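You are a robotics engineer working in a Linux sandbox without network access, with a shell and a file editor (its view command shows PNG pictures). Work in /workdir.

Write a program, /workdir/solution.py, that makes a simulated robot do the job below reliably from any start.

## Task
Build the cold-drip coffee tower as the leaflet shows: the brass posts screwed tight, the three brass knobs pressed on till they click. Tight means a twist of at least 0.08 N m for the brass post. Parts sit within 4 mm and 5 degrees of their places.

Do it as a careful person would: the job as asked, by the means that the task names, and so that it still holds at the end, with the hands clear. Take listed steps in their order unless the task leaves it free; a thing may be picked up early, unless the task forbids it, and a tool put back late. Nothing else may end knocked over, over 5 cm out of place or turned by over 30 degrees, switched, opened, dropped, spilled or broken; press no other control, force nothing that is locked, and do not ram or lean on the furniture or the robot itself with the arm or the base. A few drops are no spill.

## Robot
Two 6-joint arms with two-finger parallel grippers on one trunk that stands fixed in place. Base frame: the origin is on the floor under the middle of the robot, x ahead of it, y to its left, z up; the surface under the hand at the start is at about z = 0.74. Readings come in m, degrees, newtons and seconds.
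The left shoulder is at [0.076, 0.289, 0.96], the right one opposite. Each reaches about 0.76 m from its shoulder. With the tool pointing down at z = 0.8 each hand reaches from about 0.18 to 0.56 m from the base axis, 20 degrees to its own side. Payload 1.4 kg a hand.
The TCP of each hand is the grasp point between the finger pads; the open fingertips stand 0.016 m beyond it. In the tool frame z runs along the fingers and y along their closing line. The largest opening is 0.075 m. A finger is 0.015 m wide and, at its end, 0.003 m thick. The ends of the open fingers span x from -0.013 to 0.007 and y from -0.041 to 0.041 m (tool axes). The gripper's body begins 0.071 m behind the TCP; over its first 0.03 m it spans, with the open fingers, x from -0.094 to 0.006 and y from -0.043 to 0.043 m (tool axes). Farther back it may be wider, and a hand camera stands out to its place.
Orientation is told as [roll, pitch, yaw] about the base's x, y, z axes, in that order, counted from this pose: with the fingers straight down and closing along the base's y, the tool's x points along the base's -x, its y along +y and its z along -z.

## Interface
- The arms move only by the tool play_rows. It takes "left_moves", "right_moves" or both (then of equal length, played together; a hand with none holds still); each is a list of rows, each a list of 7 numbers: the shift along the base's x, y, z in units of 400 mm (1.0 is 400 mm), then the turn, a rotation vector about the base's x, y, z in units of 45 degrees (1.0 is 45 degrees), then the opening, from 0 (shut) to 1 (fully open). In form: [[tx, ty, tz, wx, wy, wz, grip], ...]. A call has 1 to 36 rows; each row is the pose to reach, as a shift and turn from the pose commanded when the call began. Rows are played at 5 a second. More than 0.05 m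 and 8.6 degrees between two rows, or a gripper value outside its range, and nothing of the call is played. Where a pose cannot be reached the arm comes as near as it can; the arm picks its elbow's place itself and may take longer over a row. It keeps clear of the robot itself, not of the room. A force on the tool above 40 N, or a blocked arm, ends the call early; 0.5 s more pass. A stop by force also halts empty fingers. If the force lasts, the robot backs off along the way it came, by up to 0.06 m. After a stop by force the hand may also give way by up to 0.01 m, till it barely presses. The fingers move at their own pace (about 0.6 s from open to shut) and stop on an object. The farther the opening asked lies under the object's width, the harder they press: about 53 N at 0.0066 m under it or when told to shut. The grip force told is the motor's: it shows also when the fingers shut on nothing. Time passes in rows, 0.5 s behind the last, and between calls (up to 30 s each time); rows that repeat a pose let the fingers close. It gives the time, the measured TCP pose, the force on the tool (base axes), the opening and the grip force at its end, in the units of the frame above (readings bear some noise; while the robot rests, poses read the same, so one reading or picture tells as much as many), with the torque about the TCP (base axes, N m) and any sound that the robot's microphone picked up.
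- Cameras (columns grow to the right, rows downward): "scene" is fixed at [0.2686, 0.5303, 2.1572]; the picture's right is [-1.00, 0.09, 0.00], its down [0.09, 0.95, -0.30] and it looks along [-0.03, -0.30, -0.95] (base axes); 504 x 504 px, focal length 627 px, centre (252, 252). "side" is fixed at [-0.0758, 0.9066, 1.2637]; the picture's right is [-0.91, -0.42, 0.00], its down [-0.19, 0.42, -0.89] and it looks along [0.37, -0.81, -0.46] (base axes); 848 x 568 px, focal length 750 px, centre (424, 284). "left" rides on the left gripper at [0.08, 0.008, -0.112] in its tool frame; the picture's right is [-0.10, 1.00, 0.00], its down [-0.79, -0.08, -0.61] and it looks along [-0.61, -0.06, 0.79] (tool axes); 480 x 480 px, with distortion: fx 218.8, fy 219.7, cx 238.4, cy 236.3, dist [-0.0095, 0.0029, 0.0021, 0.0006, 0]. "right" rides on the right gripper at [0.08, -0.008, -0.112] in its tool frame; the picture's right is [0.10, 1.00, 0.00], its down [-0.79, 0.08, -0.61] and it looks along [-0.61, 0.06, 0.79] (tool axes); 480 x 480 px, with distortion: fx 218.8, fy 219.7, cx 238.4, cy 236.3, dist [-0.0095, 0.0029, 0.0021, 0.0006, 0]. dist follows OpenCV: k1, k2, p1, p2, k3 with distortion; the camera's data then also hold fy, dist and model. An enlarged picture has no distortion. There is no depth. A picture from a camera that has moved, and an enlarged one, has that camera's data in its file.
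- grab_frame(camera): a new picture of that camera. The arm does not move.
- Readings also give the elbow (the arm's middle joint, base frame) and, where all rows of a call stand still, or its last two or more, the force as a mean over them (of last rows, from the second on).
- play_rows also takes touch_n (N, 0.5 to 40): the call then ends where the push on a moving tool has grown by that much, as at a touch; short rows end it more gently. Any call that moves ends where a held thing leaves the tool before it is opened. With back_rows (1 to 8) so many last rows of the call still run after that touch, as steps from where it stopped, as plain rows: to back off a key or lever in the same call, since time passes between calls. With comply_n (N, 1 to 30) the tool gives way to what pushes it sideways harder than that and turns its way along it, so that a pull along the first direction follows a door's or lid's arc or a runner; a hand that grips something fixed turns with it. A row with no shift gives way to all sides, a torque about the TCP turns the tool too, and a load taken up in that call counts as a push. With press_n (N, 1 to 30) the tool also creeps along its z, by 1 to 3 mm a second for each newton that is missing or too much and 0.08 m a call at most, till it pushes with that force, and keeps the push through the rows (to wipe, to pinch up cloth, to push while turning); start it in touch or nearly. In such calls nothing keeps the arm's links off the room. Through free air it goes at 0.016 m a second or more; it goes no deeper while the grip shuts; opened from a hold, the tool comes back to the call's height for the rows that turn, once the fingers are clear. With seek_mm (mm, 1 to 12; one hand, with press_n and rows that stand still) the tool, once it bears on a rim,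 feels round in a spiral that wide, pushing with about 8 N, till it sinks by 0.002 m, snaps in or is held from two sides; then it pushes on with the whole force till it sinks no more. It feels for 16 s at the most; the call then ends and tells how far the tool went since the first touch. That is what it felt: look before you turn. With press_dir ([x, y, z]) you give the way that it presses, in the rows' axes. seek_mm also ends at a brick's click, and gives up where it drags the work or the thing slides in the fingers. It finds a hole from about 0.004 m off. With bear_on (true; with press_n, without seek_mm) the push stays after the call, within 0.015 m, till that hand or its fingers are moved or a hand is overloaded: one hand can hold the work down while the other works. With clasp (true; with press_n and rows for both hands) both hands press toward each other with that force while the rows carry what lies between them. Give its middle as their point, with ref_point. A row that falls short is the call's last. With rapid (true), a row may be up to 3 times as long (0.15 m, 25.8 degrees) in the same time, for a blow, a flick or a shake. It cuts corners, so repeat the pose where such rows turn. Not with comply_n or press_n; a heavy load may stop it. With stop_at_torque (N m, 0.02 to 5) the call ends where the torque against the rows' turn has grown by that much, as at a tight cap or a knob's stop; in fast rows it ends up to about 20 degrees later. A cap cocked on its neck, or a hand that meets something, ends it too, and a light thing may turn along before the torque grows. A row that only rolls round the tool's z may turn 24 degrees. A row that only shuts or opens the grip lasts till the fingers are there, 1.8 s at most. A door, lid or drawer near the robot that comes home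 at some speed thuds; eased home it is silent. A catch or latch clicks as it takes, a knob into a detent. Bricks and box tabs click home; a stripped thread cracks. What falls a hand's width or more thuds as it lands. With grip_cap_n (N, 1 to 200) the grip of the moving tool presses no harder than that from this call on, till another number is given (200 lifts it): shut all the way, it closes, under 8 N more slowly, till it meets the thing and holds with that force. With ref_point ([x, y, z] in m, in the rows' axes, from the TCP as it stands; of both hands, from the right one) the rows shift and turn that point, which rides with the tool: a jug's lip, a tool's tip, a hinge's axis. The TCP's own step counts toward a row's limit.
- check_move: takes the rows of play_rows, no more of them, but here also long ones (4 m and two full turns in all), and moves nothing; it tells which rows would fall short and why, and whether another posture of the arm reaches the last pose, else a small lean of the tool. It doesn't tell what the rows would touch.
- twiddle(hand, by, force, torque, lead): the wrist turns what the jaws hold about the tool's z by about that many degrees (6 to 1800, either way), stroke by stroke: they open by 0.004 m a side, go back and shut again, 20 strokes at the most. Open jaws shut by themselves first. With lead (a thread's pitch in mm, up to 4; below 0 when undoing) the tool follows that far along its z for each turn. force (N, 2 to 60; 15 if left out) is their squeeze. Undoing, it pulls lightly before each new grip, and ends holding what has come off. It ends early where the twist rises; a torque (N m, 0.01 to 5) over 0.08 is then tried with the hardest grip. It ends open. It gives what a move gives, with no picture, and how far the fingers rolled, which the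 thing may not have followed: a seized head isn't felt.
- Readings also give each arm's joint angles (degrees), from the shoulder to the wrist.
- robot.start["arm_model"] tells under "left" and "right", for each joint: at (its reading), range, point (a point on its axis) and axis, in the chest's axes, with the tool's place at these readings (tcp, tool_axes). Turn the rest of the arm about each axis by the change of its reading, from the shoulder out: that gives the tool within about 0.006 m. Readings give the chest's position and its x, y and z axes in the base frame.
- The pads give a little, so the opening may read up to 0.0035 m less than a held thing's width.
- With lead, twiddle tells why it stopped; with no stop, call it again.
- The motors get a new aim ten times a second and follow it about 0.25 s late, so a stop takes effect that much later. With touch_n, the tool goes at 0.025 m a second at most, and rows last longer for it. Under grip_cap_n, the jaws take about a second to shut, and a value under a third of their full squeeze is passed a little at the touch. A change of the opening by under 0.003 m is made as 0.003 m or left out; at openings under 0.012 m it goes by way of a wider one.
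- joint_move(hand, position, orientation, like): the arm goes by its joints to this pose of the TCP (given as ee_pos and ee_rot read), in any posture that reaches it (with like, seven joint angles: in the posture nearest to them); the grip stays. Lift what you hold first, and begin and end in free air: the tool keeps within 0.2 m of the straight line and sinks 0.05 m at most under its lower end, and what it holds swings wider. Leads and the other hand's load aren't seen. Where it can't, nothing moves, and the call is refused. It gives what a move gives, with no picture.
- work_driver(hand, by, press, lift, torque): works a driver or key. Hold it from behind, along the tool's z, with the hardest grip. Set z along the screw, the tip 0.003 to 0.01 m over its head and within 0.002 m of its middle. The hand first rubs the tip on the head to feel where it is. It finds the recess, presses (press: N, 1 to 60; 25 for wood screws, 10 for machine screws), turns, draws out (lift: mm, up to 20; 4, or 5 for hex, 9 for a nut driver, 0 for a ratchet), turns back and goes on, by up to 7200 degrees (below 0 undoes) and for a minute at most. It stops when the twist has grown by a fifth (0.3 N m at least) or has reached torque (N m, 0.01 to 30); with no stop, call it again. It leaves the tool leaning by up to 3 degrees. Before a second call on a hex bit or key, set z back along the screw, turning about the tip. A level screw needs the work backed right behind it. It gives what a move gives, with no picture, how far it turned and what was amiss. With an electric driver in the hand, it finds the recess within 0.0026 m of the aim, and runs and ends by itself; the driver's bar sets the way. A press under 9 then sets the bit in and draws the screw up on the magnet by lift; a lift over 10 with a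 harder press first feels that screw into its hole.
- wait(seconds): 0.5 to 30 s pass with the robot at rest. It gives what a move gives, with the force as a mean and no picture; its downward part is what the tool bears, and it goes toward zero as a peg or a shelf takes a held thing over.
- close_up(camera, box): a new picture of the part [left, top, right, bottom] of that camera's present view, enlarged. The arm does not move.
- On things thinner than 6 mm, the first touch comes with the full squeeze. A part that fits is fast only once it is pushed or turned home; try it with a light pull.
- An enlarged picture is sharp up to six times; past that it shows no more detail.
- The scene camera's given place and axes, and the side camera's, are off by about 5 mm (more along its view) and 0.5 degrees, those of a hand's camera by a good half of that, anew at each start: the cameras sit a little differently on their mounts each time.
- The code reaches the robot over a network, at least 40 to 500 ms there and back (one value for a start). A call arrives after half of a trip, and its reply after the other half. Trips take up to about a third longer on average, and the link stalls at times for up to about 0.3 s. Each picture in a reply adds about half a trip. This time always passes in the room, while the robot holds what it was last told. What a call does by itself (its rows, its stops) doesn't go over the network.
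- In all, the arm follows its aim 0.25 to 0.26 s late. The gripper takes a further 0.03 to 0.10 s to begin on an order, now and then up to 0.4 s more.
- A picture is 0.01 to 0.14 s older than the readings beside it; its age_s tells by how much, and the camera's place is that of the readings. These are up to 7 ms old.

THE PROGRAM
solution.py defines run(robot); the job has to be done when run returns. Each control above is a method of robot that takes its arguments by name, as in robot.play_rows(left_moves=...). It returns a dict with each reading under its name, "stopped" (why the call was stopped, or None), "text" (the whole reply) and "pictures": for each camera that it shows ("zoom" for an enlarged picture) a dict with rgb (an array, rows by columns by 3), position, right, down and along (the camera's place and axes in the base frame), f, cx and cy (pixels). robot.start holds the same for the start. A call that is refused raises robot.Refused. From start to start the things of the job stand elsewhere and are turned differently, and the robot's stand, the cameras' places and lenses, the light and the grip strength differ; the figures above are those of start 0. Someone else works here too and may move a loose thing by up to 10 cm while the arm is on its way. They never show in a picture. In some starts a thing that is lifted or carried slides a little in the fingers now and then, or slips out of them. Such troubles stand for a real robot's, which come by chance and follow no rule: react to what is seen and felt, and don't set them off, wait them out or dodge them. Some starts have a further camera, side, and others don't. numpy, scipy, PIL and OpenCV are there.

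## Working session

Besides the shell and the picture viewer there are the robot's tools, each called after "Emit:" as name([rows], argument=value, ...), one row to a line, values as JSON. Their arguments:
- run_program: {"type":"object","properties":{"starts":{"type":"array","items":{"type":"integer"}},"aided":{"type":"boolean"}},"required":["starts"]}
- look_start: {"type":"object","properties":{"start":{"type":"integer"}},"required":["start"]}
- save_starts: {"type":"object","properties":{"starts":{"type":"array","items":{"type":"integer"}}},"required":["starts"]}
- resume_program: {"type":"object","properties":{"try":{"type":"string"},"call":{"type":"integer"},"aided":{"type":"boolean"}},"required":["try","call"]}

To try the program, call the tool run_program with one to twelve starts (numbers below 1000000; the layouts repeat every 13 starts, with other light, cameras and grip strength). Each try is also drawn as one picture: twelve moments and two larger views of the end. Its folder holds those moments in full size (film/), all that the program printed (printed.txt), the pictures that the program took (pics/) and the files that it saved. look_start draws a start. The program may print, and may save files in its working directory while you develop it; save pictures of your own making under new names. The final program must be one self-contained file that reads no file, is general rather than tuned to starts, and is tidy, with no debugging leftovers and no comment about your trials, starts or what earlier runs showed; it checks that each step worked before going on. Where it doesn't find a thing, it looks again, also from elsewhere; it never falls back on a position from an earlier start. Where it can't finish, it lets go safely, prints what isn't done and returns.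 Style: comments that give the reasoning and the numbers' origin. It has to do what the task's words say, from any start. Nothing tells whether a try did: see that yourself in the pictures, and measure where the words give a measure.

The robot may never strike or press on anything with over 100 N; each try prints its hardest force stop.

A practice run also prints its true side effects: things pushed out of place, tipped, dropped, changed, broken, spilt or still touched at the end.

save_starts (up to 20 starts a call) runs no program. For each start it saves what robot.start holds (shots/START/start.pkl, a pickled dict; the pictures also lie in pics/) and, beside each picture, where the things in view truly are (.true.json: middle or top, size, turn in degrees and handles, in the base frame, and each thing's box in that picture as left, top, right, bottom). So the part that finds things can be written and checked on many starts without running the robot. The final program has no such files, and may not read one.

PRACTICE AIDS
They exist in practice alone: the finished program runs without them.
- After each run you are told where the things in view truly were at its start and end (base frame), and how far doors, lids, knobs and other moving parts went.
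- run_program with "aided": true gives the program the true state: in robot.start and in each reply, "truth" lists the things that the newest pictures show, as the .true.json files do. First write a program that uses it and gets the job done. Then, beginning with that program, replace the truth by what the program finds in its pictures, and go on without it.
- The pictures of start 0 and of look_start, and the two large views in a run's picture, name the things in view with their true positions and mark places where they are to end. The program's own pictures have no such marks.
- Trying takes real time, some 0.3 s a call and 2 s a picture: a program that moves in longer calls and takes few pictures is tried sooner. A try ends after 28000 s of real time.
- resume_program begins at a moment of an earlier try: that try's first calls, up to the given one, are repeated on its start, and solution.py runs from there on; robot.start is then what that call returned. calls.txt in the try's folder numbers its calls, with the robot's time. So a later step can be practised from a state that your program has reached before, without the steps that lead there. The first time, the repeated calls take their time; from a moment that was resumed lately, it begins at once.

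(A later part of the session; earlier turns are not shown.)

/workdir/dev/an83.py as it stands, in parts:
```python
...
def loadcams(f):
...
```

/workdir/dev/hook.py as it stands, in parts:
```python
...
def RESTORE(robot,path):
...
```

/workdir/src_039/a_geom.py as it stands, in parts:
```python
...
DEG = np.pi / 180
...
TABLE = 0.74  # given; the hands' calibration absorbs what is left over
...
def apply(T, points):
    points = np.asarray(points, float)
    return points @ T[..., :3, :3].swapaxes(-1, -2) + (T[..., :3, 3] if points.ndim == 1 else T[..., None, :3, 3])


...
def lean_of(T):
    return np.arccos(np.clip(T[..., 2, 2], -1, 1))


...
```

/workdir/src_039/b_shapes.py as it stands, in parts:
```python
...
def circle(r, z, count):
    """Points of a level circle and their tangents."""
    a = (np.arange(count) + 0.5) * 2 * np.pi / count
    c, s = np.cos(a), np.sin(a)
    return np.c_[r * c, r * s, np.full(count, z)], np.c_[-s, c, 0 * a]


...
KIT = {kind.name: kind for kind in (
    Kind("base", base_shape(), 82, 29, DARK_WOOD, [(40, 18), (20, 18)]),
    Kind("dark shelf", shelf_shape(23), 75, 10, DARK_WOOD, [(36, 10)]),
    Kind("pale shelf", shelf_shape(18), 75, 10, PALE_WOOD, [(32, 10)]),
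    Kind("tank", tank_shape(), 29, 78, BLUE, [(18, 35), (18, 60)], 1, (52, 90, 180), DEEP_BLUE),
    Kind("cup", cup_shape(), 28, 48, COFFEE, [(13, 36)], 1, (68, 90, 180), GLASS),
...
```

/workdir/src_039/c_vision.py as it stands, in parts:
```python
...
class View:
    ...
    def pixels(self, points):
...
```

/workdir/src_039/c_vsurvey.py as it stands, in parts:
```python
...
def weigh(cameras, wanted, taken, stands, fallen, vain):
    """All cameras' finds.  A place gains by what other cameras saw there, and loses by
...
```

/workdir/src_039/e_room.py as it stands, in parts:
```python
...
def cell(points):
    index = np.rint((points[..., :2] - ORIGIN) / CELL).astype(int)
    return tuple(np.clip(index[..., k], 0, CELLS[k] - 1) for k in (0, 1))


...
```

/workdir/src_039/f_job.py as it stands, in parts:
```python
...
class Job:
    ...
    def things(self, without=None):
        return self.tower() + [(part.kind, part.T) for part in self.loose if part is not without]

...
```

```bash
cd /workdir; cat src/e_room.py; cat dev/an83.py; cat dev/an88.py; ls runs/039_start155 | head -50
```

```text
# ---------------------------------------------------------------- free space

CELL, ORIGIN, CELLS = 2 * MM, np.array([-0.2, -0.8]), (560, 800)  # the map's grid
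MARGINS = MM * np.array([0, 2, 4, 7, 10, 15, 22, 30])
PLATFORM = np.array([0.16, 0.435, 0.862])  # front, side and top of the robot's own, measured in pictures


def box(x, y, z, counts):
    """Points that fill a box given in mm."""
    return MM * np.stack(np.meshgrid(*map(np.linspace, *zip(x, y, z), counts)), -1).reshape(-1, 3)


def finger_points(opening):
    z = np.linspace(FINGER[0, 0] + 2.5 * MM, FINGER[-1, 0], 12)
    far, thick = (np.interp(-z, -FINGER[:, 0], FINGER[:, k]) for k in (1, 2))
    return np.vstack([np.c_[6.2 * MM + share * (far - 6.2 * MM), side * (opening / 2 + layer * thick), z]
                      for side in (-1, 1) for share in np.linspace(0, 1, 5) for layer in (0, 1 - 0.5 * share)])


# The rest of the hand in tool axes, from the robot's data and from pictures:
# its body, the wrist behind it, and the camera with its stalk.
HAND = np.vstack([
    box((-94, 8), (-45, 45), (-70, -100), (10, 9, 2)), box((-74, -14), (-30, 30), (-120, -200), (2, 4, 4)),
    apply(pose((0.088, 0, -0.122), rot((0, -0.65, 0))), box((-14, 14), (-24, 24), (-14, 14), (3, 5, 3))),
    box((0, 60), (-8, 8), (-120, -120), (6, 2, 1))])
DECK = Shape()  # the platform as something that hides things
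DECK.solids.append(solid(box((-200, 160), (-435, 435), (800, 862), (2, 2, 2))))
BALL = np.vstack([-UP, circle(1, 0, 8)[0], circle(0.7, -0.7, 6)[0]])  # lower half of a unit ball
NO_LOAD = np.zeros((0, 3))


def cell(points):
    index = np.rint((points[..., :2] - ORIGIN) / CELL).astype(int)
    return tuple(np.clip(index[..., k], 0, CELLS[k] - 1) for k in (0, 1))


def cell_points(stride=1):
    """The cells' middles on the table."""
    xy = ORIGIN + CELL * np.moveaxis(np.mgrid[:CELLS[0]:stride, :CELLS[1]:stride], 0, -1)
    return np.dstack([xy, np.full(xy.shape[:2], TABLE)])


def disc(radius):
    return cv2.getStructuringElement(cv2.MORPH_ELLIPSE, (2 * round(radius / CELL) + 1,) * 2)


def stand_heights(cameras, places):
    """Heights of the leaflet stands: wide colourless areas behind the parts' places
    where no picture shows wood.  None rises faster than 4 in 1 or above 0.29 m."""
    grid = cell_points(2)
    wood, pale = np.zeros((2, *grid.shape[:2]), bool)
    for sights in cameras:
        table = table_tint([view for view, _ in sights])
        for view, _ in sights:
            points = apply(inv(view.pose), grid)
            u = view.pixels(points)
            tint, seen = tints(view.colours(u), table), view.contains(u) & (grid[..., 0] > 0.3)
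            seen[seen] = view.uncovered(points[seen])
            wood |= seen & (likeness(tint, BARE) > 0.3)
            pale |= seen & (tint[..., 1] < -0.06) & (tint[..., 2] < -0.1)
    for x, y, _ in places:
        pale &= (grid[..., 0] > x) | (abs(grid[..., 1] - y) > 0.12)
    mask = cv2.medianBlur(cv2.resize(np.uint8(pale & ~wood), CELLS[::-1], interpolation=cv2.INTER_NEAREST), 7)
    _, labels, sizes, _ = cv2.connectedComponentsWithStats(mask)
    mask &= sizes[labels, cv2.CC_STAT_WIDTH] > 0.16 / CELL  # wider than any part
    mask = np.maximum.accumulate(mask, axis=0)  # what lies behind them is avoided, too
    mask = cv2.morphologyEx(mask, cv2.MORPH_OPEN, disc(0.04))
    # The leaflet's drawings of wooden parts leave notches up to 0.22 m wide.
    mask = cv2.dilate(cv2.morphologyEx(mask, cv2.MORPH_CLOSE, np.ones((1, 131))), disc(4 * MM))
    return TABLE + np.minimum(4 * CELL * cv2.distanceTransform(mask, cv2.DIST_L2, 3), 0.29)


class Room:
    """How high things stand at each spot, and how far an arm keeps from them."""

    def __init__(self, ground, things):
        self.heights = heights = ground.astype(np.float32)
        grid = cell_points()
        for kind, T in things:
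            reach = kind.radius + kind.height * np.sin(lean_of(T)) + CELL
            window = tuple(slice(a, b + 1) for a, b in zip(cell(T[:3, 3] - reach), cell(T[:3, 3] + reach)))
            for planes in kind.bulk.solids:
                planes = planes @ inv(T)
                rise = np.where(abs(planes[:, 2]) < 1e-6, 1e-6, planes[:, 2])
                z = (CELL / 4 - grid[window][..., :2] @ planes[:, :2].T - planes[:, 3]) / rise
                top, bottom = z[..., rise > 0].min(-1), z[..., rise < 0].max(-1)
                heights[window] = np.maximum(heights[window], np.where(top > bottom, top, 0))
        self.grown = np.stack([cv2.dilate(heights, disc(margin)) for margin in MARGINS])

    def gap(self, points, support=0.0):
        """The widest margin that all points keep from what is higher than `support`;
        below 0 if one is inside something."""
        heights = self.grown[(slice(None), *cell(points))]
        above = np.where(heights > support + 2 * MM, points[..., 2] - heights, 1).min(-1)
        count = (np.moveaxis(above, 0, -1) > MARGINS).sum(-1)
        return np.where(count, MARGINS[count - 1], np.minimum(above[0], -MM))

    def clearance(self, arm, q, opening, support=0.0, load=NO_LOAD):
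        """The gap for the arm at q; only the fingers and their load may come close to `support`."""
        T, (_, axes, p) = arm.tool(q), arm.chain(q)
        motor = p[..., 4, :] + 0.02 * arm.axes[4].sum() * axes[..., 4, :]
        links = np.stack([motor, p[..., 3, :], (2 * p[..., 3, :] + p[..., 2, :]) / 3], -2)
        links = (links[..., None, :] + 0.05 * BALL).reshape(*q.shape[:-1], -1, 3)
        return np.minimum(self.gap(apply(T, np.vstack([finger_points(opening), load])), support),
                          self.gap(np.concatenate([apply(T, HAND), links], -2)))

    def ease(self, arm, tools, rise, opening, support, load=NO_LOAD):
        """The cost of working at these tool poses and up to `rise` above them:
        about 1 for an awkward pose, infinite for an impossible one."""
        q, slack = arm.solve(tools)
        slack = np.minimum(slack, arm.solve(raised(tools, rise))[1])
        cost, fit = np.full(slack.shape, np.inf), slack > 1.5 * DEG
        if fit.any():
            q = q[fit]
            gap = self.clearance(arm, q, opening, support, load)
            # The robot refuses poses at which the hand, as read, is within 10 to 20 mm of its platform.
            read = apply(arm.chain(q)[0], np.vstack([finger_points(opening), HAND]))
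            near = np.maximum(0.022 - norm(np.maximum(abs(read) - PLATFORM, 0), axis=-1).min(-1), 0)
            cost[fit] = (np.where(gap > 0, (6 * MM / (abs(gap) + MM)) ** 2, np.inf) + (near / (5 * MM)) ** 2
                         + np.exp(1 - slack[fit] / (7 * DEG)) + 0.15 * norm((q - NEUTRAL)[:, 4:], axis=1) ** 2
                         + 8 * sum(abs(q - barred).max(-1) < 12 * DEG for barred in arm.barred))
        return cost

    def route(self, arm, goal, opening, load):
        """Joint angles to pass on the way to `goal`: the shortest way that keeps
        30 mm clear, over poses above and behind both ends; else the clearest."""
        def gap(a, b):
            count = 3 + int(abs(b - a).max() / (1.5 * DEG))
            return self.clearance(arm, np.linspace(a, b, count), opening, load=load).min()

        def exits(q):
            T = arm.tool(q)
            inward = -heading(arm.bearing(T[:3, 3]))
            shifts = [dz * UP + dr * inward for dz in (0.03, 0.06, 0.1, 0.15, 0.22) for dr in (0, 0.05, 0.11, 0.2)]
            options, slack = arm.solve(pose(shifts) @ T)
            own = gap(q, q)
            options = [(o, gap(q, o)) for o in options[slack > 0]]
            # Leaving an end costs nothing as long as the way is no tighter than the end itself.
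            return [(q, 1.0)] + [(o, 1.0 if g >= min(own, 15 * MM) else g) for o, g in options]

        ways = [(a, b, min(ga, gb)) for (a, ga), (b, gb) in product(exits(arm.q), exits(goal))]
        ways.sort(key=lambda way: norm(np.diff([arm.q, way[0], way[1], goal], axis=0), axis=1).sum())
        best, widest = None, -np.inf
        for a, b, ends in ways:
            if ends > widest and min(gap(a, a), gap(b, b)) > widest and (found := min(ends, gap(a, b))) > widest:
                best, widest = [a, b, goal], found
        return best, widest
exec(open('/workdir/dev/lib.py').read())
def loadcams(f):
    out=[]
    for k,c in enumerate(pickle.load(open(f,'rb'))):
        S=[]
        for rgb,focal,centre,P,p in c:
            v=mkview(rgb,focal,centre); v.focal,v.centre,v.pose=focal,centre,P
            if k: v.cover=[(Shape(),np.eye(4))]
            S.append((v,p))
        out.append(S)
    return out
if __name__=='__main__':
    cams=loadcams(sys.argv[1]); at=np.array(eval(sys.argv[2])); ims=[]
    for c in cams:
        for v,p in c:
            if (abs(p-at)[:,:2].max(1)<.1).any():
                u=v.pixels(apply(inv(v.pose),at)); r=.09*v.focal[0]/norm(v.pose[:3,3]-at)
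                ims.append(cv2.resize(cv2.getRectSubPix(v.rgb[:,:,::-1].copy(),(int(2*r),)*2,tuple(map(float,u))),(300,300)))
    ims+=[0*ims[0]]*(-len(ims)%4)
    cv2.imwrite('pics/a.png',np.vstack([np.hstack(ims[k:k+4]) for k in range(0,len(ims),4)]))
exec(open('/workdir/dev/an83.py').read().split("if __name__")[0])
import re
for a in sys.argv[1:]:
    s,k,name=a.split(':'); run='runs/035_start'+s; ck=_g.glob(f'{run}/cks{k}_*.pkl')[0]; n=ck[:-4].split('_')[-1]
    job=RESTORE(None,ck); cams=loadcams(f'{run}/cams{k}.pkl'); kind=KIT[name+' post']; t0=time.time()
    wanted=job.lacking(); taken=job.tower(); finds=weigh(cams,wanted,taken,job.stands,{kind},[]); got=choose(finds,wanted,taken,.22)
    tr=[re.sub(r' +',' ',re.sub(r'(\d\d)\.\d+',r'\1',l.split('post')[1].split('[0.')[0])) for l in open(run+'/log.txt') if l.startswith(f'[{n} ') and 'TRUTH' in l and name in l]
    print(a,'truth',tr,'| n',len(got),'of',sum(wanted.values()),[(((T@kk.centre)[:3,3]*1e3).round().astype(int).tolist(),round(lean_of(T)/DEG),[round(t[0],2) for t in finds if t[1] is T][0]) for kk,T in got if kk is kind],'%.0fs'%(time.time()-t0),flush=True)
calls.txt
cams0.pkl
cams1.pkl
cams10.pkl
cams11.pkl
cams12.pkl
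cams2.pkl
cams3.pkl
cams4.pkl
cams5.pkl
cams6.pkl
cams7.pkl
cams8.pkl
cams9.pkl
ck01_145.pkl
ck02_299.pkl
ck03_419.pkl
ck04_547.pkl
ck05_655.pkl
ck06_686.pkl
ck07_720.pkl
dbg
film
film.png
first.pkl
joints.pkl
log.txt
pics
printed.txt
rec.pkl
solution.py
```

```bash
cd /workdir; sed -n 560,1074p src/f_job.py | head -330
```

```text
    def plan(self, part, later=None, spots=None):
        """The easiest way to bring a part toward its place: (cost, arm, grasp in the part's axes, poses
        on the table to put it down and take it anew, or None).  With `later`, the job as it will stand
        then, the part is only to be put where it will be handy, at one of these `spots` or any."""
        spots = self.free_spots(part) if spots is None else spots
        if part.lean():
            return self.plan_righting(part, spots)
        kind, handling, options, then = part.kind, HANDLING[part.kind], self.options(part), later or self
        seat = self.base @ pose(then.places(kind)[0])
        support = seat[2, 3] + handling.entry * (not kind.plate)
        rooms = {(job, arm): job.room(arm, part) for job in {self, then} for arm in self.arms}
        puts = [rooms[then, arm].ease(arm, seat @ family, self.approach(kind, grasp), handling.release, support).min()
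                for _, arm, family, grasp in options]
        plans = [(np.inf if later else take + put, arm, grasp, None)
                 for (take, arm, _, grasp), put in zip(options, puts)]
        if min(plan[0] for plan in plans) > 2 and len(spots):
            takes = [option[0] for option in options]
            there = {job: [rooms[job, arm].ease(arm, spots[:, None] @ family, rise_of(kind, grasp),
                                                opening_for(handling.width), TABLE).min(1)
                           if take < min(takes) + 3 or put < min(puts) + 3 else np.full(len(spots), np.inf)
                           for (take, arm, family, grasp), put in zip(options, puts)] for job in {self, then}}
            onward = np.min([cost + put for cost, put in zip(there[then], puts)], axis=0) + 1.5  # for the regrasp
            plans += [(take + min(cost + onward), arm, grasp, rests(kind, spots[np.argmin(cost + onward)]))
                      for (take, arm, _, grasp), cost in zip(options, there[self])]
        return min(plans, key=lambda plan: plan[0])

    def plan_righting(self, part, spots):
        """The same for a part that has tumbled.  The hand pitches it by a right angle or so and
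        puts it down; failing that it only lays it where, and the way round, that will be easy."""
        kind, lean = part.kind, part.lean()
        goals = [(90 * DEG, 0)] if lean > 160 * DEG else [(0.0, 0), (RIGHTING[kind][2], 0.5)]
        rooms, plans, lays = {arm: self.room(arm, part) for arm in self.arms}, [(np.inf, None, None, None)], []

        def put(arm, H, lean):
            """The cost of each pose at the spots; they serve as well to take it from."""
            rest, poses = kind.resting(lean), rests(kind, spots, lean)
            if apply(rest @ inv(H), finger_points(0))[:, 2].min() < MM:
                return np.full(poses.shape[:2], np.inf)
            return rooms[arm].ease(arm, poses @ inv(H), rise_of(kind, inv(H), rest), opening_for(part.width()),
                                   TABLE, apply(H, kind.body))
        if not len(spots):
            return plans[0]
        onward = np.inf
        for take, arm, family, grasp in self.options(part):
            H = squared(grasp if take < np.inf else family[len(family) // 2], part.T)
            cost, goal = min(((put(arm, H, goal) + extra, goal) for goal, extra in goals), key=lambda way: way[0].min())
            plans.append((take + cost.min(), arm, grasp, rests(kind, spots[cost.min(1).argmin()], goal)))
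            lays.append((take + 3, arm, grasp, put(arm, H, lean)))
            onward = np.minimum(onward, lays[-1][3] + cost.min())
        poses = rests(kind, spots, lean).reshape(-1, 1, 4, 4)
        plans += [(take + np.min(cost + onward), arm, grasp, poses[np.argmin(cost + onward)])
                  for take, arm, grasp, cost in lays]
        return min(plans, key=lambda plan: plan[0])

    def free_spots(self, part, shunned=None):
        """Poses on bare table, well apart, amid the places where the parts stood, and far from a `shunned` pose."""
        grid, radius = cell_points(5).reshape(-1, 3), part.kind.radius
        grid = grid[(grid[:, :2] @ self.area[:, :2].T + self.area[:, 2]).max(1) < -radius / 2]
        bare = np.uint8(self.room(self.arms[0], part).heights < TABLE + MM)
        free = np.minimum(CELL * cv2.distanceTransform(bare, cv2.DIST_L2, 3)[cell(grid)],
                          norm(grid - self.base[:3, 3], axis=1) - BASE.radius) - radius
        if shunned is not None:
            free *= norm((grid - shunned[:3, 3])[:, :2], axis=1) > 0.17 + part.kind.extent(part.T)
        spots, spacing = [], max(0.06, 5 * CELL * np.sqrt(np.sum(free > 0.015) / 16))  # to make 16 or so
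        while free.max() > 0.015:
            spots.append(grid[free.argmax()])
            free[norm(grid - spots[-1], axis=1) < spacing] = 0
        # A shelf may find room nowhere but where it lay.
        return upright(np.array(spots), yaw_of(part.T) * part.kind.plate) if spots else levelled(part.home, TABLE)[None]

    # Handling

    def descend(self, arm, goal, rise):
        """Take the open hand straight down to `goal` from `rise` above it."""
        arm.vet(goal)
        arm.settle(raised(goal, rise), PAD, 1.5 * MM, tries=3)
        arm.move(goal, 0.06)

    def grip(self, arm, goal, part, force):
        """Settle the open hand at `goal` and close it on a part."""
        error = arm.settle(goal, PAD, 1.0 * MM, height=0.7, tries=6)
        error > 1.5 * MM and LOG('  settle', error * 1e3)
        if error > 5 * MM:
            arm.barred.append(arm.q)
            raise Trouble(f"the fingers do not get round the {part.kind.name}")
        arm.grip(0, grip_cap_n=force)
        STATUS(arm, '  gripped')
        if abs(arm.width - part.width()) > 5 * MM:
            raise Trouble(f"the fingers did not get the {part.kind.name}")

    def pick(self, part, later=None, spots=None):
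        """Take a part up.  Gives the poses to put it down at, if it cannot go straight to its place."""
        kind, handling = part.kind, HANDLING[part.kind]
        self.study(part)
        for _ in range(4):
            cost, arm, grasp, poses = self.plan(part, later, spots)
            if cost == np.inf:  # it, or what is in the way, may have been seen wrongly
                raise Lost(f"no grasp of the {kind.name} suits both its places")
            LOG('PICK', kind.name, arm.side, 'cost %.2f tilt %.0f' % (cost, np.arcsin(-(part.T @ grasp)[2, 0]) / DEG), part.T[:3, 3] * 1e3, 'lean %.0f' % (lean_of(part.T) / DEG), '' if poses is None else 'to lean %.0f' % (lean_of(poses[0]) / DEG))
            rise = rise_of(kind, grasp, part.T)
            above = raised(part.T @ grasp, rise)
            seen = self.share(arm, part, above)
            seen < 0.8 and LOG('  share', seen)
            viewpoint = above if seen > 0.5 else next(self.vantages(arm, part, seen + 0.4), above)
            self.travel(arm, viewpoint, opening_for(part.width()))
            before, part.T = part.T, self.locate(arm, part)
            if apart(before, part.T) < 8 * MM and norm(offset(before, part.T)[3:]) < 8 * DEG:
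                break
        else:
            raise Trouble(f"the {kind.name} is seen differently each time")
        part.studied = False  # the fingers may shift it
        if viewpoint is not above:
            self.travel(arm, raised(part.T @ grasp, rise))
        self.descend(arm, part.T @ grasp, rise)
        self.grip(arm, part.T @ grasp, part, handling.grip)
        H = inv(arm.tool()) @ part.T
        if kind.plate:
            H[1, 3] = inv(grasp)[1, 3]  # the closing pads bring it to their middle
        else:
            H = squared(inv(H), part.T)
        self.held, self.pending, part.screwed, arm.load = Hold(arm, part, H), None, 0.0, handling.weight
        on_table = not part.lean() and part.T[2, 3] < TABLE + RACK_TOP / 2
        arm.move(raised(arm.tool(), rise), 0.05)
        STATUS(arm, '  lifted')
        self.sight_held()
        # What has slid far hangs by its top and would soon fall, so it goes back where it stood.
        # Not so a post from the rack: it has length to spare.
        if on_table and offset(H, self.held.H)[2] < -12 * MM:
            self.set_down(levelled(part.T, TABLE)[None])
            raise Trouble(f"the {kind.name} slid in the fingers")
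        return poses

    def set_down(self, poses):
        """Put the held part on the table, at the easiest of these poses."""
        hold = self.held
        arm, part, kind = hold.arm, hold.part, hold.part.kind
        self.sight_held()
        rise = max(map(hold.rise, poses[::max(len(poses) - 1, 1)]), default=0)
        cost = self.room(arm, part).ease(arm, poses @ inv(hold.H), rise, opening_for(hold.width), TABLE,
                                         apply(hold.H, kind.body) if hold.lean else NO_LOAD)
        if cost.min(initial=np.inf) == np.inf:
            raise Trouble(f"there is no room to put the {kind.name} down")
        spot = poses[cost.argmin()]
        LOG('SET DOWN', kind.name, spot[:3, 3] * 1e3, cost.min(), 'tilt %.0f' % (np.arcsin(-(spot @ inv(hold.H))[2, 0]) / DEG))
        self.travel(arm, raised(spot @ inv(hold.H), rise))
        self.sight_held()
        goal, foot = spot @ inv(hold.H), hold.H[:3, 3]
        arm.vet(goal)
        arm.move(raised(goal, 8 * MM), 0.06)
        arm.settle(raised(goal, 6 * MM), foot, 1.5 * MM, tries=4)
        arm.move(raised(goal, -6 * MM), 0.015)  # heights are known to about 4 mm
        T = arm.tool() @ hold.H
        STATUS(arm, f'  set {offset(spot, T) * U6}')
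        if not hold.lean or lean_of(T) < RIGHTING[kind][2] + 12 * DEG:  # it falls upright about its lowest point
            low = kind.hull[apply(T, kind.hull)[:, 2].argmin()]
            T = levelled(upright(apply(T, low), yaw_of(T)) @ pose(-low), TABLE)
        self.let_go(T, opening_for(hold.width))

    def put_aside(self, shunned=None):
        """Put the held part down anywhere, upright or else as it rested."""
        hold, spots = self.held, self.free_spots(self.held.part, shunned)
        self.set_down(np.stack([rests(hold.part.kind, spots, lean) for lean in {0.0, hold.lean}]).reshape(-1, 4, 4))

    def aim(self, seat):
        """The tool pose that puts the held part on `seat` (tower axes)."""
        hold, at = self.held, seat[:3, 3]
        kind = hold.part.kind
        view = self.sight_held(apply(self.base @ seat, circle(kind.radius + 8 * MM, 0, 12)[0]))
        goal = self.sight_tower(hold.arm, at, view) @ seat
        below, its_place = self.built[-1]
        if kind.name in ("screen", "lid"):  # they go into a part that has play itself
            cover = [(kind.bulk, inv(view.pose) @ hold.part.T), (self.tower_shape(), inv(view.pose) @ goal @ inv(seat))]
            fit = self.sight_seated(view, below, goal @ pose(its_place - at), cover)
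            LOG('  into', below.name, round(fit.score, 2), offset(goal @ pose(its_place - at), view.pose @ fit.T) * U6)
            goal[:2, 3] += 0.7 * (apply(view.pose @ fit.T, at - its_place) - goal[:3, 3])[:2]
        return goal @ inv(hold.H)

    def insert(self, at):
        """Bring the held part to its place `at` in the tower."""
        hold = self.held
        arm, kind = hold.arm, hold.part.kind
        handling, approach = HANDLING[kind], self.approach(kind, inv(hold.H))
        seats = rests(kind, pose(at))
        cost = self.room(arm, hold.part).ease(arm, self.base @ seats @ inv(hold.H), approach, handling.release,
                                              TABLE + at[2] + handling.entry * (not kind.plate))
        if cost.min() == np.inf:
            raise Trouble(f"the {kind.name} cannot be set in as it is held")
        seat = seats[cost.argmin()]
        self.travel(arm, raised(self.base @ seat @ inv(hold.H), approach))
        self.sight_held()
        self.sight_tower(arm, at + 0.1 * UP * (kind.name == "carafe"))
        arm.vet(self.base @ seat @ inv(hold.H))
        arm.move(raised(self.base @ seat @ inv(hold.H), handling.entry + 7 * MM), 0.06)
        for out, side in SEARCH:
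            goal = self.aim(seat)
            ahead = arm.bearing(goal[:3, 3])
            if self.lower(goal, out * heading(ahead) + side * heading(ahead + 90 * DEG)):
                return
            arm.move(raised(goal, handling.entry + 5 * MM), 0.04)
        raise Trouble(f"the {kind.name} does not go in")

    def lower(self, goal, aside):
        """One go at bringing the held part down to its seat.  The push stays at a few
        newtons: more would bend the wrist aside, drag the tower or turn the part in the pads."""
        arm, kind, foot = self.held.arm, self.held.part.kind, self.held.H[:3, 3]
        handling = HANDLING[kind]

        def over():
            return apply(arm.tool(), foot) - apply(goal, foot)
        # It starts from where the shoulder's arc meets the entry 3 mm farther down.
        arc = arm.jacobian(arm.q, foot)[:3, 1]
        start = pose(aside + 3 * MM * arc / arc[2]) @ raised(goal, handling.entry)
        if arm.settle(start, foot, lever=0.06 if kind.plate else 0.005, tries=8) > 4 * MM:
            LOG('!! in the way', over() * 1e3)
            return False  # something is in the way
        LOG('  land', (over() - arc / arc[2] * (over()[2] - handling.entry)) @ upright(yaw=arm.bearing(goal[:3, 3]))[:3, :3] * 1e3)
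        for depth in (8 * MM, 13 * MM):
            arm.nod(foot, handling.entry - depth - over()[2])
            LOG('   dip', over() @ upright(yaw=arm.bearing(goal[:3, 3]))[:3, :3] * 1e3)
            if over()[2] < handling.entry - 3 * MM:
                break
        else:
            return False
        push = 0.0
        while (here := over())[2] > handling.rest + 1.5 * MM and push < 4:
            # A pin leads a slim part; the others have play and are steered to the middle.
            stay = pose(here * (1, 1, 0) * (kind.count > 1))
            arm.move(raised(stay @ goal, max(here[2] - 8 * MM, handling.rest - 2 * MM)), 0.015, push=push)
            STATUS(arm, f'   down {push} {over() @ upright(yaw=arm.bearing(goal[:3, 3]))[:3, :3] * 1e3}')
            if over()[2] > here[2] - 1.2 * MM:
                push += 2.5 if over()[2] > handling.rest + 3 * MM else np.inf
        return over()[2] < min(handling.rest + 3 * MM, handling.entry - 2.5 * MM)

    def press(self, arm, heard):
        """Push the gripped knob straight down, harder step by step, till more snaps than `heard` are heard."""
        q, start = arm.q, arm.tool()
        for push in range(8, 37, 2):  # the pads hold about 28 N, which takes a command of 36
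            if arm.snaps > heard or abs(arm.command - arm.q).max() > BLOCKED or not arm.trace([q] * 2, push=push):
                break
            STATUS(arm, f'  push {push:.0f} lag {abs(arm.command - arm.q).max() / DEG:.1f} {(arm.tool() - start)[:3, 3] * 1e3}')
        arm.move(raised(start, -MM))
        return arm.snaps > heard

    def press_home(self, part, at):
        """Take a knob that stands on its pin anew and press it, in a posture in which the
        soft wrist has a short lever, or two of its joints share it."""
        opening, options = opening_for(part.width()), []
        for arm in self.arms:
            room = self.room(arm, part)
            for tilt in DEG * np.arange(0, 61, 2.5):
                tools = pose(at) @ grasps(KNOB, tilt, 5 * MM)[0]
                weakness = np.maximum(34 - arm.strength(arm.solve(self.base @ tools)[0]), 0)
                cost = room.ease(arm, self.base @ tools, 0.025, opening, TABLE + at[2]) + weakness / 2 + tilt ** 2
                options.append((cost.min(), arm, tools[cost.argmin()]))
        cost, arm, tool = min(options, key=lambda option: option[0])
        if cost == np.inf:
            raise Trouble("neither hand can press the knob")
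        LOG('PRESS HOME', arm.side, cost, np.arcsin(-tool[2, 0]) / DEG)
        self.travel(arm, raised(self.base @ tool, 0.025), opening)
        goal = self.sight_tower(arm, at) @ tool
        self.descend(arm, goal, 0.025)
        self.grip(arm, goal, part, HANDLING[KNOB].grip)
        snapped = self.press(arm, arm.snaps)
        if not snapped:
            arm.barred.append(arm.q)
        arm.grip(opening)
        arm.move(raised(goal, 0.025), 0.05)
        return snapped, arm

    def let_go(self, T, opening):
        """Open the hand over a part that rests at T, and rise clear of it."""
        hold, self.held = self.held, None
        rise = hold.rise(hold.arm.tool() @ hold.H)
        hold.arm.load, hold.part.T = 0.0, T
        hold.arm.grip(opening)
        hold.arm.move(raised(hold.arm.tool(), rise), 0.06)

    def sits(self, arm, at):
        """Whether the pending part sits at its place; till it is fast it may stand 5 mm proud."""
        part, kind = self.pending, self.pending.kind
        view = arm.look(outline(kind, self.base @ pose(at), 0.012))
        tower = self.sight_tower(arm, at + kind.height / 2 * UP, view)
        cover = [(self.tower_shape(), inv(view.pose) @ tower)]
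        fit = self.sight_seated(view, kind, tower @ pose(at), cover)
        if fit.score < 0.35:  # it may lie askew
            fit = view.find(kind.shape, inv(view.pose) @ tower @ pose(at), 0.02,
                            leeway_of(kind, 6 * MM, 8 * MM, 8 * DEG), cover, count=6)
        off = offset(tower @ pose(at), view.pose @ fit.T)
        SNAP(view, [(kind.shape, fit.T, cover)], f'inspect {fit.score:.2f}')
        LOG('INSPECT', kind.name, round(fit.score, 2), off * U6)
        again, part.missed = part.missed, fit.score < 0.35
        if part.missed:  # it is given up only after a second look
            self.pending = None if again else part
            raise (Lost if again else Trouble)(f"the {kind.name} is not seen in the tower")
        part.T = self.base @ pose(at) @ nudge(off)
        return norm(off[:2]) < 3.5 * MM and abs(off[2]) < (3 if part.fast else 8) * MM and norm(off[3:]) < 4 * DEG

    def tighten(self, part, at):
        """Screw a standing brass post down, clockwise, stroke by stroke."""
        opening, options = opening_for(part.width()), []
        for arm in self.arms:
            room, post = self.room(arm, part), levelled(self.base @ pose(at))
            post = upright(post[:3, 3], arm.bearing(post[:3, 3]) + np.pi)
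            for tilt in TILTS:
                family = grasps(BRASS_POST, tilt, 0.062)[0]
                easy = room.ease(arm, post @ family, 0.065, opening, TABLE) < 2
                runs = np.flatnonzero(np.diff(np.r_[0, easy, 0])).reshape(-1, 2)
                # Best are strokes of up to half a turn, a slight tilt, and the arm that is there.
                merit = (arm is self.last) - 8 * abs(tilt - 10 * DEG)
                options += [(min(b - a, 19) + merit, arm, tilt, yaw_of(post) + YAWS[[b - 1, a]])
                            for a, b in runs if b - a > 3]
        if not options:
            raise Trouble("neither hand can turn the brass post")
        _, arm, tilt, (first, last) = max(options, key=lambda option: option[0])
        LOG('TIGHTEN', arm.side, tilt / DEG, (first - last) / DEG)
        grasp = grasps(BRASS_POST, tilt, 0.062)[0][0]

        def at_post(tower, yaw):
            return upright(apply(tower, at + 2 * MM * UP), yaw) @ grasp
        self.travel(arm, raised(at_post(self.base, first), 0.065), opening)
        tower = self.sight_tower(arm, at + 0.03 * UP)
        self.descend(arm, at_post(tower, first), 0.065)
        steps = np.linspace(0, last - first, 2 + int((first - last) / (7.5 * DEG)))[1:]
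        tight, most = False, part.screwed + 2400 * DEG
        while part.screwed < most:
            tower = self.sight_tower(arm, at + 0.03 * UP)
            self.grip(arm, at_post(tower, first), part, 30)
            start, centre = arm.tool(), apply(arm.tool(), PAD)
            path = arm.solve(raised(turned(start, centre, steps), steps / (2 * np.pi) * MM))[0]
            # The thread has four turns.  Toward its end the twist is read every 30, then
```

```bash
cd /workdir; sed -n 890,1074p src/f_job.py; sed -n 298,326p src/f_job.py
```

```text
            # every 15 degrees, as going on with a tight post would turn the loose base.
            done = 0
            while done < len(path):
                piece = path[done:][:2 if part.screwed > 1370 * DEG else 4 if part.screwed > 950 * DEG else None]
                arm.trace(piece, push=1.0)
                done, part.screwed = done + len(piece), part.screwed + abs(steps[0]) * len(piece)
                STATUS(arm, f'  stroke {part.screwed / DEG:.0f} lag {(arm.command - arm.q) / DEG}')
                if arm.moment[2] > 0.15:
                    break
            # Friction adds 0.08 N m to the reading, rarely 0.14.  So 0.18 in a second,
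            # short turn with a firmer grip proves the 0.08 asked for.
            if arm.moment[2] > 0.13 or part.screwed > 1300 * DEG:
                arm.send([arm.command], grip_cap_n=45)
                arm.trace(arm.solve(turned(arm.tool(), centre, DEG * np.array([-2, -4])))[0], push=1.0)
                STATUS(arm, f'  proof lag {(arm.command - arm.q) / DEG}')
                tight = arm.moment[2] > 0.18
            arm.grip(opening)
            if tight:
                break
            back = np.linspace(first + steps[done - 1], first, 2 + len(steps) // 2)[1:]
            arm.trace(arm.solve(at_post(tower, back))[0], rapid=True)
        arm.move(raised(arm.tool(), 0.065), 0.06)
        return tight, arm

    # The steps

    def clear_ahead(self):
        """Move the parts that the grown tower would put out of reach, while it is still low."""
        for part in self.loose:
            later, earlier = copy(self), list(HANDLING)[:list(HANDLING).index(part.kind)]
            later.built = self.built + [(kind, at) for kind in earlier for at in self.places(kind)]
            later.loose = [other for other in self.loose if other.kind not in earlier]
            then, now = (min(option[0] for option in job.options(part)) for job in (later, self))
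            then > 1.5 and LOG('ahead', part.kind.name, then, now)
            if then > max(now + 1.5, 2.2) and self.plan(part, later)[0] < np.inf:
                self.set_down(self.pick(part, later))

    def make_room(self, part):
        """Move one of the things that keep the hands from a part, or from the spots to take it anew at."""
        def cost(others):
            job = copy(self)
            job.loose = [part, *others]
            return job.plan(part)[0]
        limit, harmless, blocking = cost([]) + 6, [], []
        if self.plan(part)[0] <= limit:
            return
        # On a table thought bare they are put back, the farthest first; the order varies after each survey.
        luck = np.random.default_rng(self.surveys)
        for other in sorted(self.loose, key=lambda other: luck.uniform(0, 0.1) - apart(other.T, part.T)):
            if other is not part:
                (harmless if cost([*harmless, other]) < limit else blocking).append(other)
        LOG('BLOCKING', limit, [(other.kind.name, other.T[:2, 3] * 1e3) for other in blocking])
        for other in blocking:
            spots = self.free_spots(other)
            costs = np.array([cost([*harmless, Part(other.kind, spot)]) for spot in spots])
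            for good in (spots[costs < limit - 4], spots[costs < limit]):
                if self.plan(other, self, good)[0] < np.inf:
                    return self.set_down(self.pick(other, self, good))

    def bring(self, kind, at):
        """Fetch a part of this kind and let go of it at its place.  Gives the arm."""
        parts = [self.pending] if self.pending else [part for part in self.loose if part.kind is kind]
        if not parts:
            self.vain.clear()  # one of those places may have been right after all
            raise Lost(f"no {kind.name} is to be seen")
        cost, part = min(((self.plan(part)[0], part) for part in parts), key=lambda choice: choice[0])
        self.study(part)
        if (cost > 6 or part.lean()) and not self.pending:
            self.make_room(part)
        for _ in range(5):
            poses = self.pick(part)
            if poses is None:
                break
            self.set_down(poses)
        else:
            raise Trouble(f"the {kind.name} cannot be brought to the tower")
        arm = self.last = self.held.arm
        heard = arm.snaps
        self.insert(at)
        self.pending = part
        if kind is KNOB:
            part.fast = self.press(arm, heard)
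        self.let_go(self.base @ pose(at), HANDLING[kind].release)
        return arm

    def return_to(self, at):
        """Bring a hand over the pending part, to look at it.  Gives the arm."""
        part = self.pending
        part.T = self.base @ pose(at)
        cost, arm, _, grasp = min(self.options(part), key=lambda option: option[0])
        if cost == np.inf:
            raise Trouble(f"neither hand gets to the {part.kind.name}")
        self.travel(arm, raised(part.T @ grasp, rise_of(part.kind, grasp)), opening_for(part.width()))
        return arm

    def fit_part(self, kind, at):
        """One step of the leaflet, or what a setback has left of it."""
        if not (self.pending and self.sits(self.return_to(at), at)):
            if not self.sits(self.bring(kind, at), at):
                raise Trouble(f"the {kind.name} does not sit right")
        part = self.pending
        if not part.fast:
            part.fast, arm = (self.tighten if kind is BRASS_POST else self.press_home)(part, at)
            if not (self.sits(arm, at) and part.fast):
                part.fast = False
                raise Trouble(f"the {kind.name} does not get fast")
        self.loose.remove(part)
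        self.built.append((kind, at))
        self.pending = None

    def free_hands(self, trouble=None):
        """After a setback: draw the hand back, and put down what it still holds."""
        hold = self.held
        if hold and hold.empty():
            part, self.held, hold.arm.load = hold.part, None, 0.0
            self.fallen.add(part.kind)
            # What falls from just over its place may well have landed on it.
            seat = self.base @ pose(self.places(part.kind)[0])
            if part.kind is self.due() and apart(hold.arm.tool() @ hold.H, seat) < 0.015:
                self.pending = part
            else:
                self.loose.remove(part)
        for arm in self.arms:
            if not self.parked(arm):
                arm.relax()
                if arm.opening == 0 and not self.held:
                    arm.grip(min(arm.width + 9 * MM, FULL))
                if self.room(arm).clearance(arm, arm.q, arm.width) < 0.02:
                    arm.move(raised(arm.tool(), 0.065), 0.05)
        if self.held:
            self.pending = None
            self.put_aside(self.base if isinstance(trouble, TowerLost) else None)  # it may stand anywhere near

    def persist(self, step):
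        """Do a step; after a setback put things in order and try again, twelve times in all."""
        trouble, doubt = None, None
        for _ in range(12):
            try:
                if trouble or self.held:
                    self.free_hands(trouble)
                if doubt and self.area is not None:
                    self.fallen.add(self.due())
                    self.survey(tower=isinstance(doubt, TowerLost))
                doubt = None
                return step()
            except (Trouble, self.robot.Refused, LinAlgError) as error:
                LOG('!! SETBACK', repr(error))
                print(f"Setback: {error}.")
                trouble = error
                if isinstance(error, Lost) and not isinstance(doubt, TowerLost):
                    doubt = error
        raise trouble

    def work(self):
        for arm in self.arms:
            arm.jump(arm.solve(self.parking(arm))[0])
        self.persist(self.get_ready)
        with suppress(Trouble):  # it only makes later steps easier
            self.persist(self.clear_ahead)
        self.build()

    def build(self):
        while kind := self.due():
            CHECKPOINT(self, f'{len(self.built):02d}')
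            at = self.places(kind)[0]
            self.persist(lambda: self.fit_part(kind, at))

    def leave(self):
        """End with empty hands, clear of the tower."""
        try:
            self.persist(lambda: (self.free_hands(), *map(self.park, self.arms)))
        except Exception as error:
            print(f"The hands could not be cleared: {error}.")


def run(robot):
    job = Job(robot)
    try:
        job.work()
    except Exception as error:  # whatever it was, the hands must still let go
        print(f"Stopped: {error}.")
    job.leave()
    lacking = job.lacking()
    left = ", ".join(f"{lacking[kind]} x {kind.name}" for kind in HANDLING if kind in lacking)
    print(f"Not done: {left}." if left else "The tower is built.")
        """Enlarged pictures of the table, each with the patches to search in it."""
        for arm in self.arms:
            self.park(arm)
        lens, sights = View(self.robot.start["pictures"]["scene"]), []
        for patches in PATCHES.reshape(2, 2, 4, 2, 3).swapaxes(1, 2).reshape(8, 4, 3):
            points = apply(inv(lens.pose), patches.mean(0) + box((-180, 180), (-180, 180), (0, 100), (2, 2, 2)))
            patches = patches[lens.uncovered(apply(inv(lens.pose), patches))]
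            if len(patches):
                reply = self.robot.close_up(camera="scene", box=frame(lens, points))
                sights.append((View(reply["pictures"]["zoom"]), patches))
        return sights

    def hand_sights(self, arm):
        """The same from three high poses of a hand, for its half of the table.  They
        differ from survey to survey, so that a second look sees what the first did not."""
        sights, side = [], np.sign(arm.shoulder[1])
        patches = PATCHES[side * PATCHES[:, 1] > -0.1]
        for bearing, tilt in ((-15, 3), (20, 28), (-35, 28)):
            bearing = side * (bearing + 18 * np.sin(2.3 * self.surveys)) * DEG
            reach, z = np.mgrid[0.28:0.14:-0.03, 1.1:0.97:-0.02].reshape(2, -1, 1)
            if not self.visit(arm, tool_pose(arm.shoulder + reach * heading(bearing) + z * UP, bearing, tilt * DEG)):
                continue
            camera = inv(arm.tool() @ arm.mount)
            cover = [(finger_shape(FULL), inv(arm.mount)), *((kind.bulk, camera @ T) for kind, T in self.tower())]
            spots = box((-75, 75), (-75, 75), (10, 60), (4, 4, 2))
            shares = np.array([arm.lens.uncovered(apply(camera, patch + spots), cover).mean() for patch in patches])
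            sights += [(arm.look(patch + box((-100, 100), (-100, 100), (0, 90), (2, 2, 2))), patch[None])
                       for patch in patches[shares > 0.4]]
            patches = patches[shares < 0.9]
```

```bash
cd /workdir; python3 dev/an83.py runs/039_start155/cams3.pkl "(.639,-.466,.755)"; grep -n "TRUTH.*screen" runs/039_start155/log.txt | tail -3
```

```text
(no output)
```

View /workdir/pics/a.png

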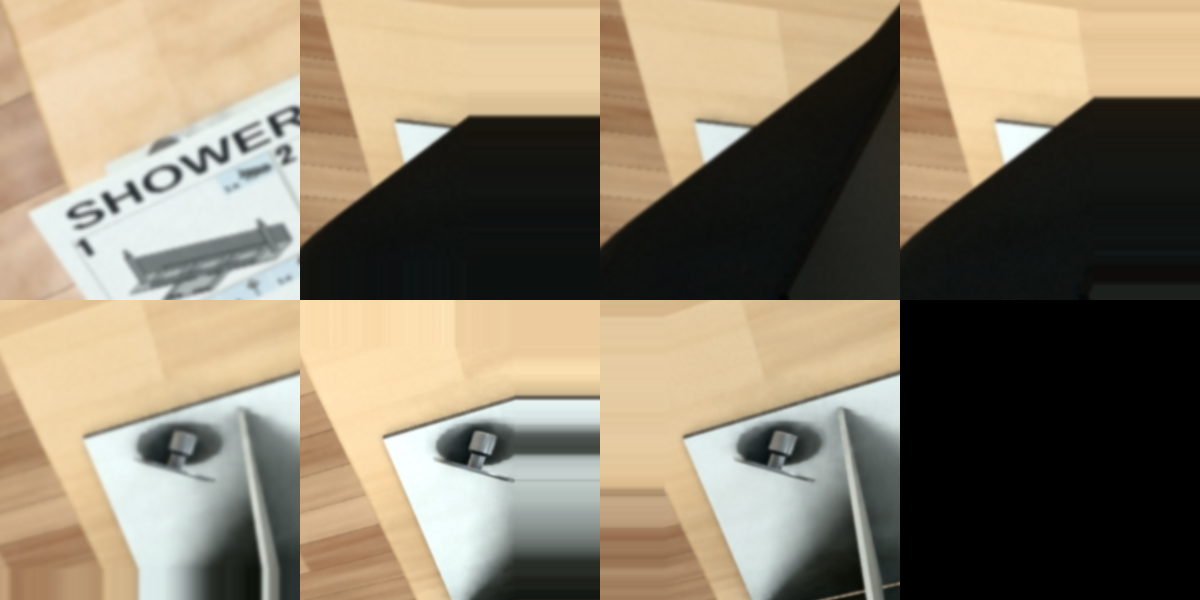

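View /workdir/runs/039_start155/film.png

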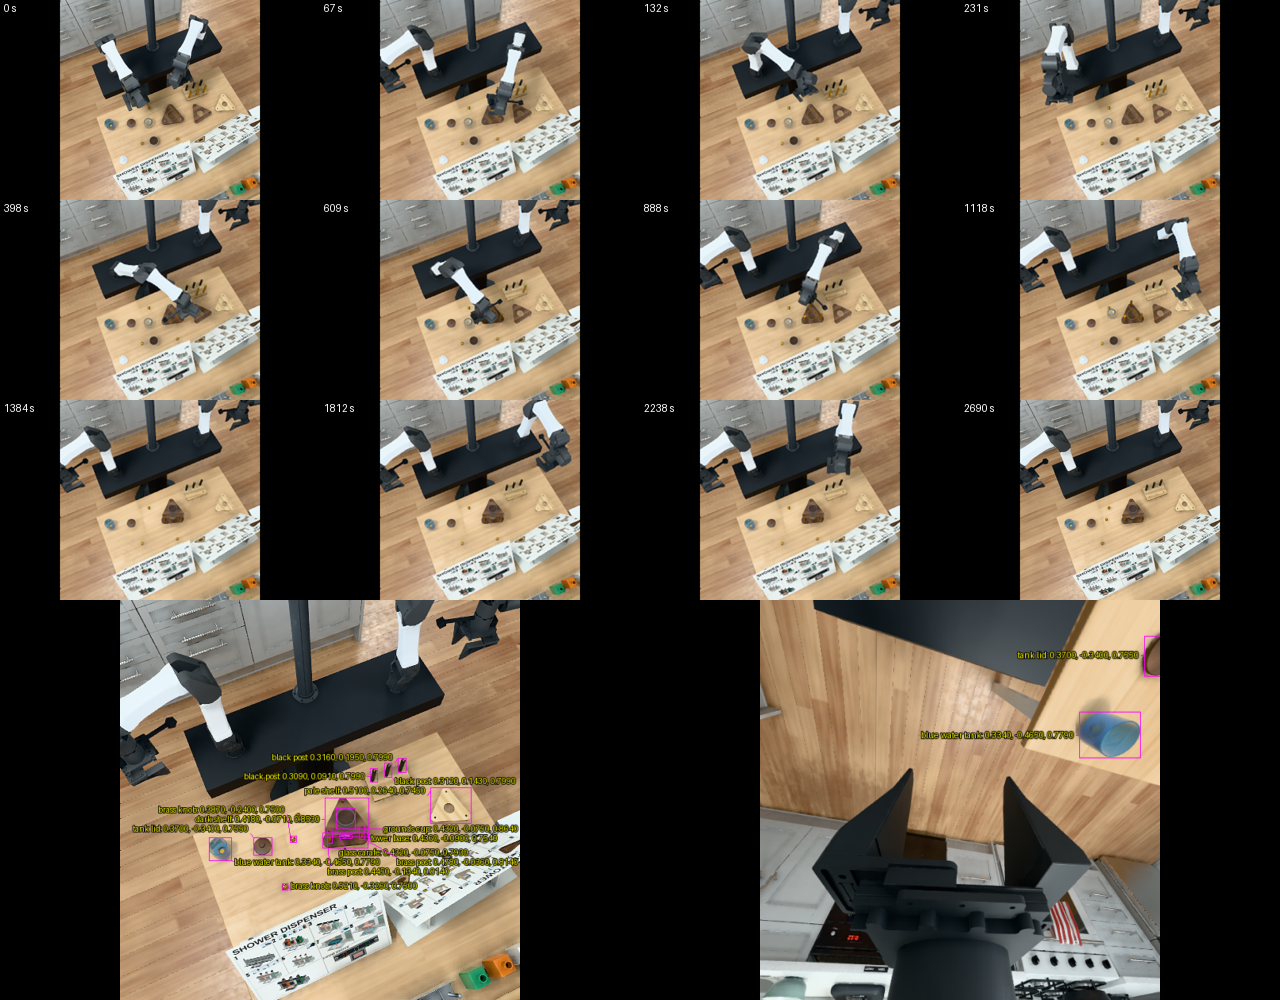

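```bash
cd /workdir; cat > dev/an90.py <<'E'
exec(open('/workdir/dev/an83.py').read().split("if __name__")[0])
run='runs/039_start155'; job=RESTORE(None,run+'/ck07_720.pkl')
kind=KIT['screen']
for k in (2,3):
    cams=loadcams(f'{run}/cams{k}.pkl'); t0=time.time()
    taken=[t for t in job.things() if t[0] is not kind]
    finds=weigh(cams,{kind:1},taken,job.stands,{kind},[])
    for m,T,kk,v in sorted(finds,key=lambda f:-f[0])[:8]:
        c=(T@kk.centre)[:3,3]
        print(k,round(m,2),(c*1e3).round(),round(lean_of(T)/DEG),bool(v.cover),'centre %.0f hull %.0f'%((job.stands[cell(c)]-TABLE)*1e3,(job.stands[cell(apply(T,kk.hull))].max()-TABLE)*1e3))
    print(time.time()-t0)
m,T,kk,v=max(finds,key=lambda f:f[0])
im=v.rgb[:,:,::-1].copy()
for u in v.pixels(apply(inv(v.pose)@T,kk.hull)): cv2.circle(im,tuple(int(x) for x in u),1,(0,0,255),-1)
cv2.imwrite('pics/a.png',im)
E
python3 dev/an90.py; grep -n "screen" src/b_shapes.py; grep -n "STEEL\|BARE" src/b_shapes.py src/c_vision.py | head
```

```text
2 0.64 [ 599. -144.  752.] 132 True centre 0 hull 0
2 0.61 [ 610. -135.  752.] 132 True centre 0 hull 8
2 0.44 [630.  65. 752.] 132 True centre 0 hull 53
2 0.44 [ 610. -158.  752.] 132 True centre 0 hull 8
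2 0.42 [621. 136. 752.] 132 True centre 0 hull 23
2 0.4 [616. 146. 752.] 132 True centre 0 hull 0
2 0.39 [615. 163. 752.] 132 True centre 0 hull 0
2 0.38 [615. 165. 752.] 132 True centre 0 hull 0
24.718219995498657
3 0.52 [ 603. -149.  752.] 132 True centre 0 hull 0
3 0.47 [ 603. -131.  752.] 132 True centre 0 hull 0
3 0.46 [599. 290. 752.] 132 True centre 0 hull 0
3 0.46 [601. 272. 752.] 132 True centre 0 hull 0
3 0.45 [615. 166. 752.] 132 True centre 0 hull 0
3 0.43 [626. 143. 752.] 132 True centre 0 hull 38
3 0.42 [620. 130. 752.] 132 True centre 0 hull 15
3 0.42 [621. 164. 752.] 132 True centre 0 hull 23
29.592249631881714
134:def screen_shape():
214:    Kind("screen", screen_shape(), 24, 21, STEEL, [(16, 2)], 1, (132,)),
src/b_shapes.py:199:STEEL, BLUE = ((0.1, -0.22, -0.3), (0.45, 0.08, 0.12)), ((-0.38, -0.46, -0.4), (0.42, 0.2, 0.22))
src/b_shapes.py:201:BARE = (0, 0, 0), (0.4, 0.07, 0.12)
src/b_shapes.py:214:    Kind("screen", screen_shape(), 24, 21, STEEL, [(16, 2)], 1, (132,)),
```

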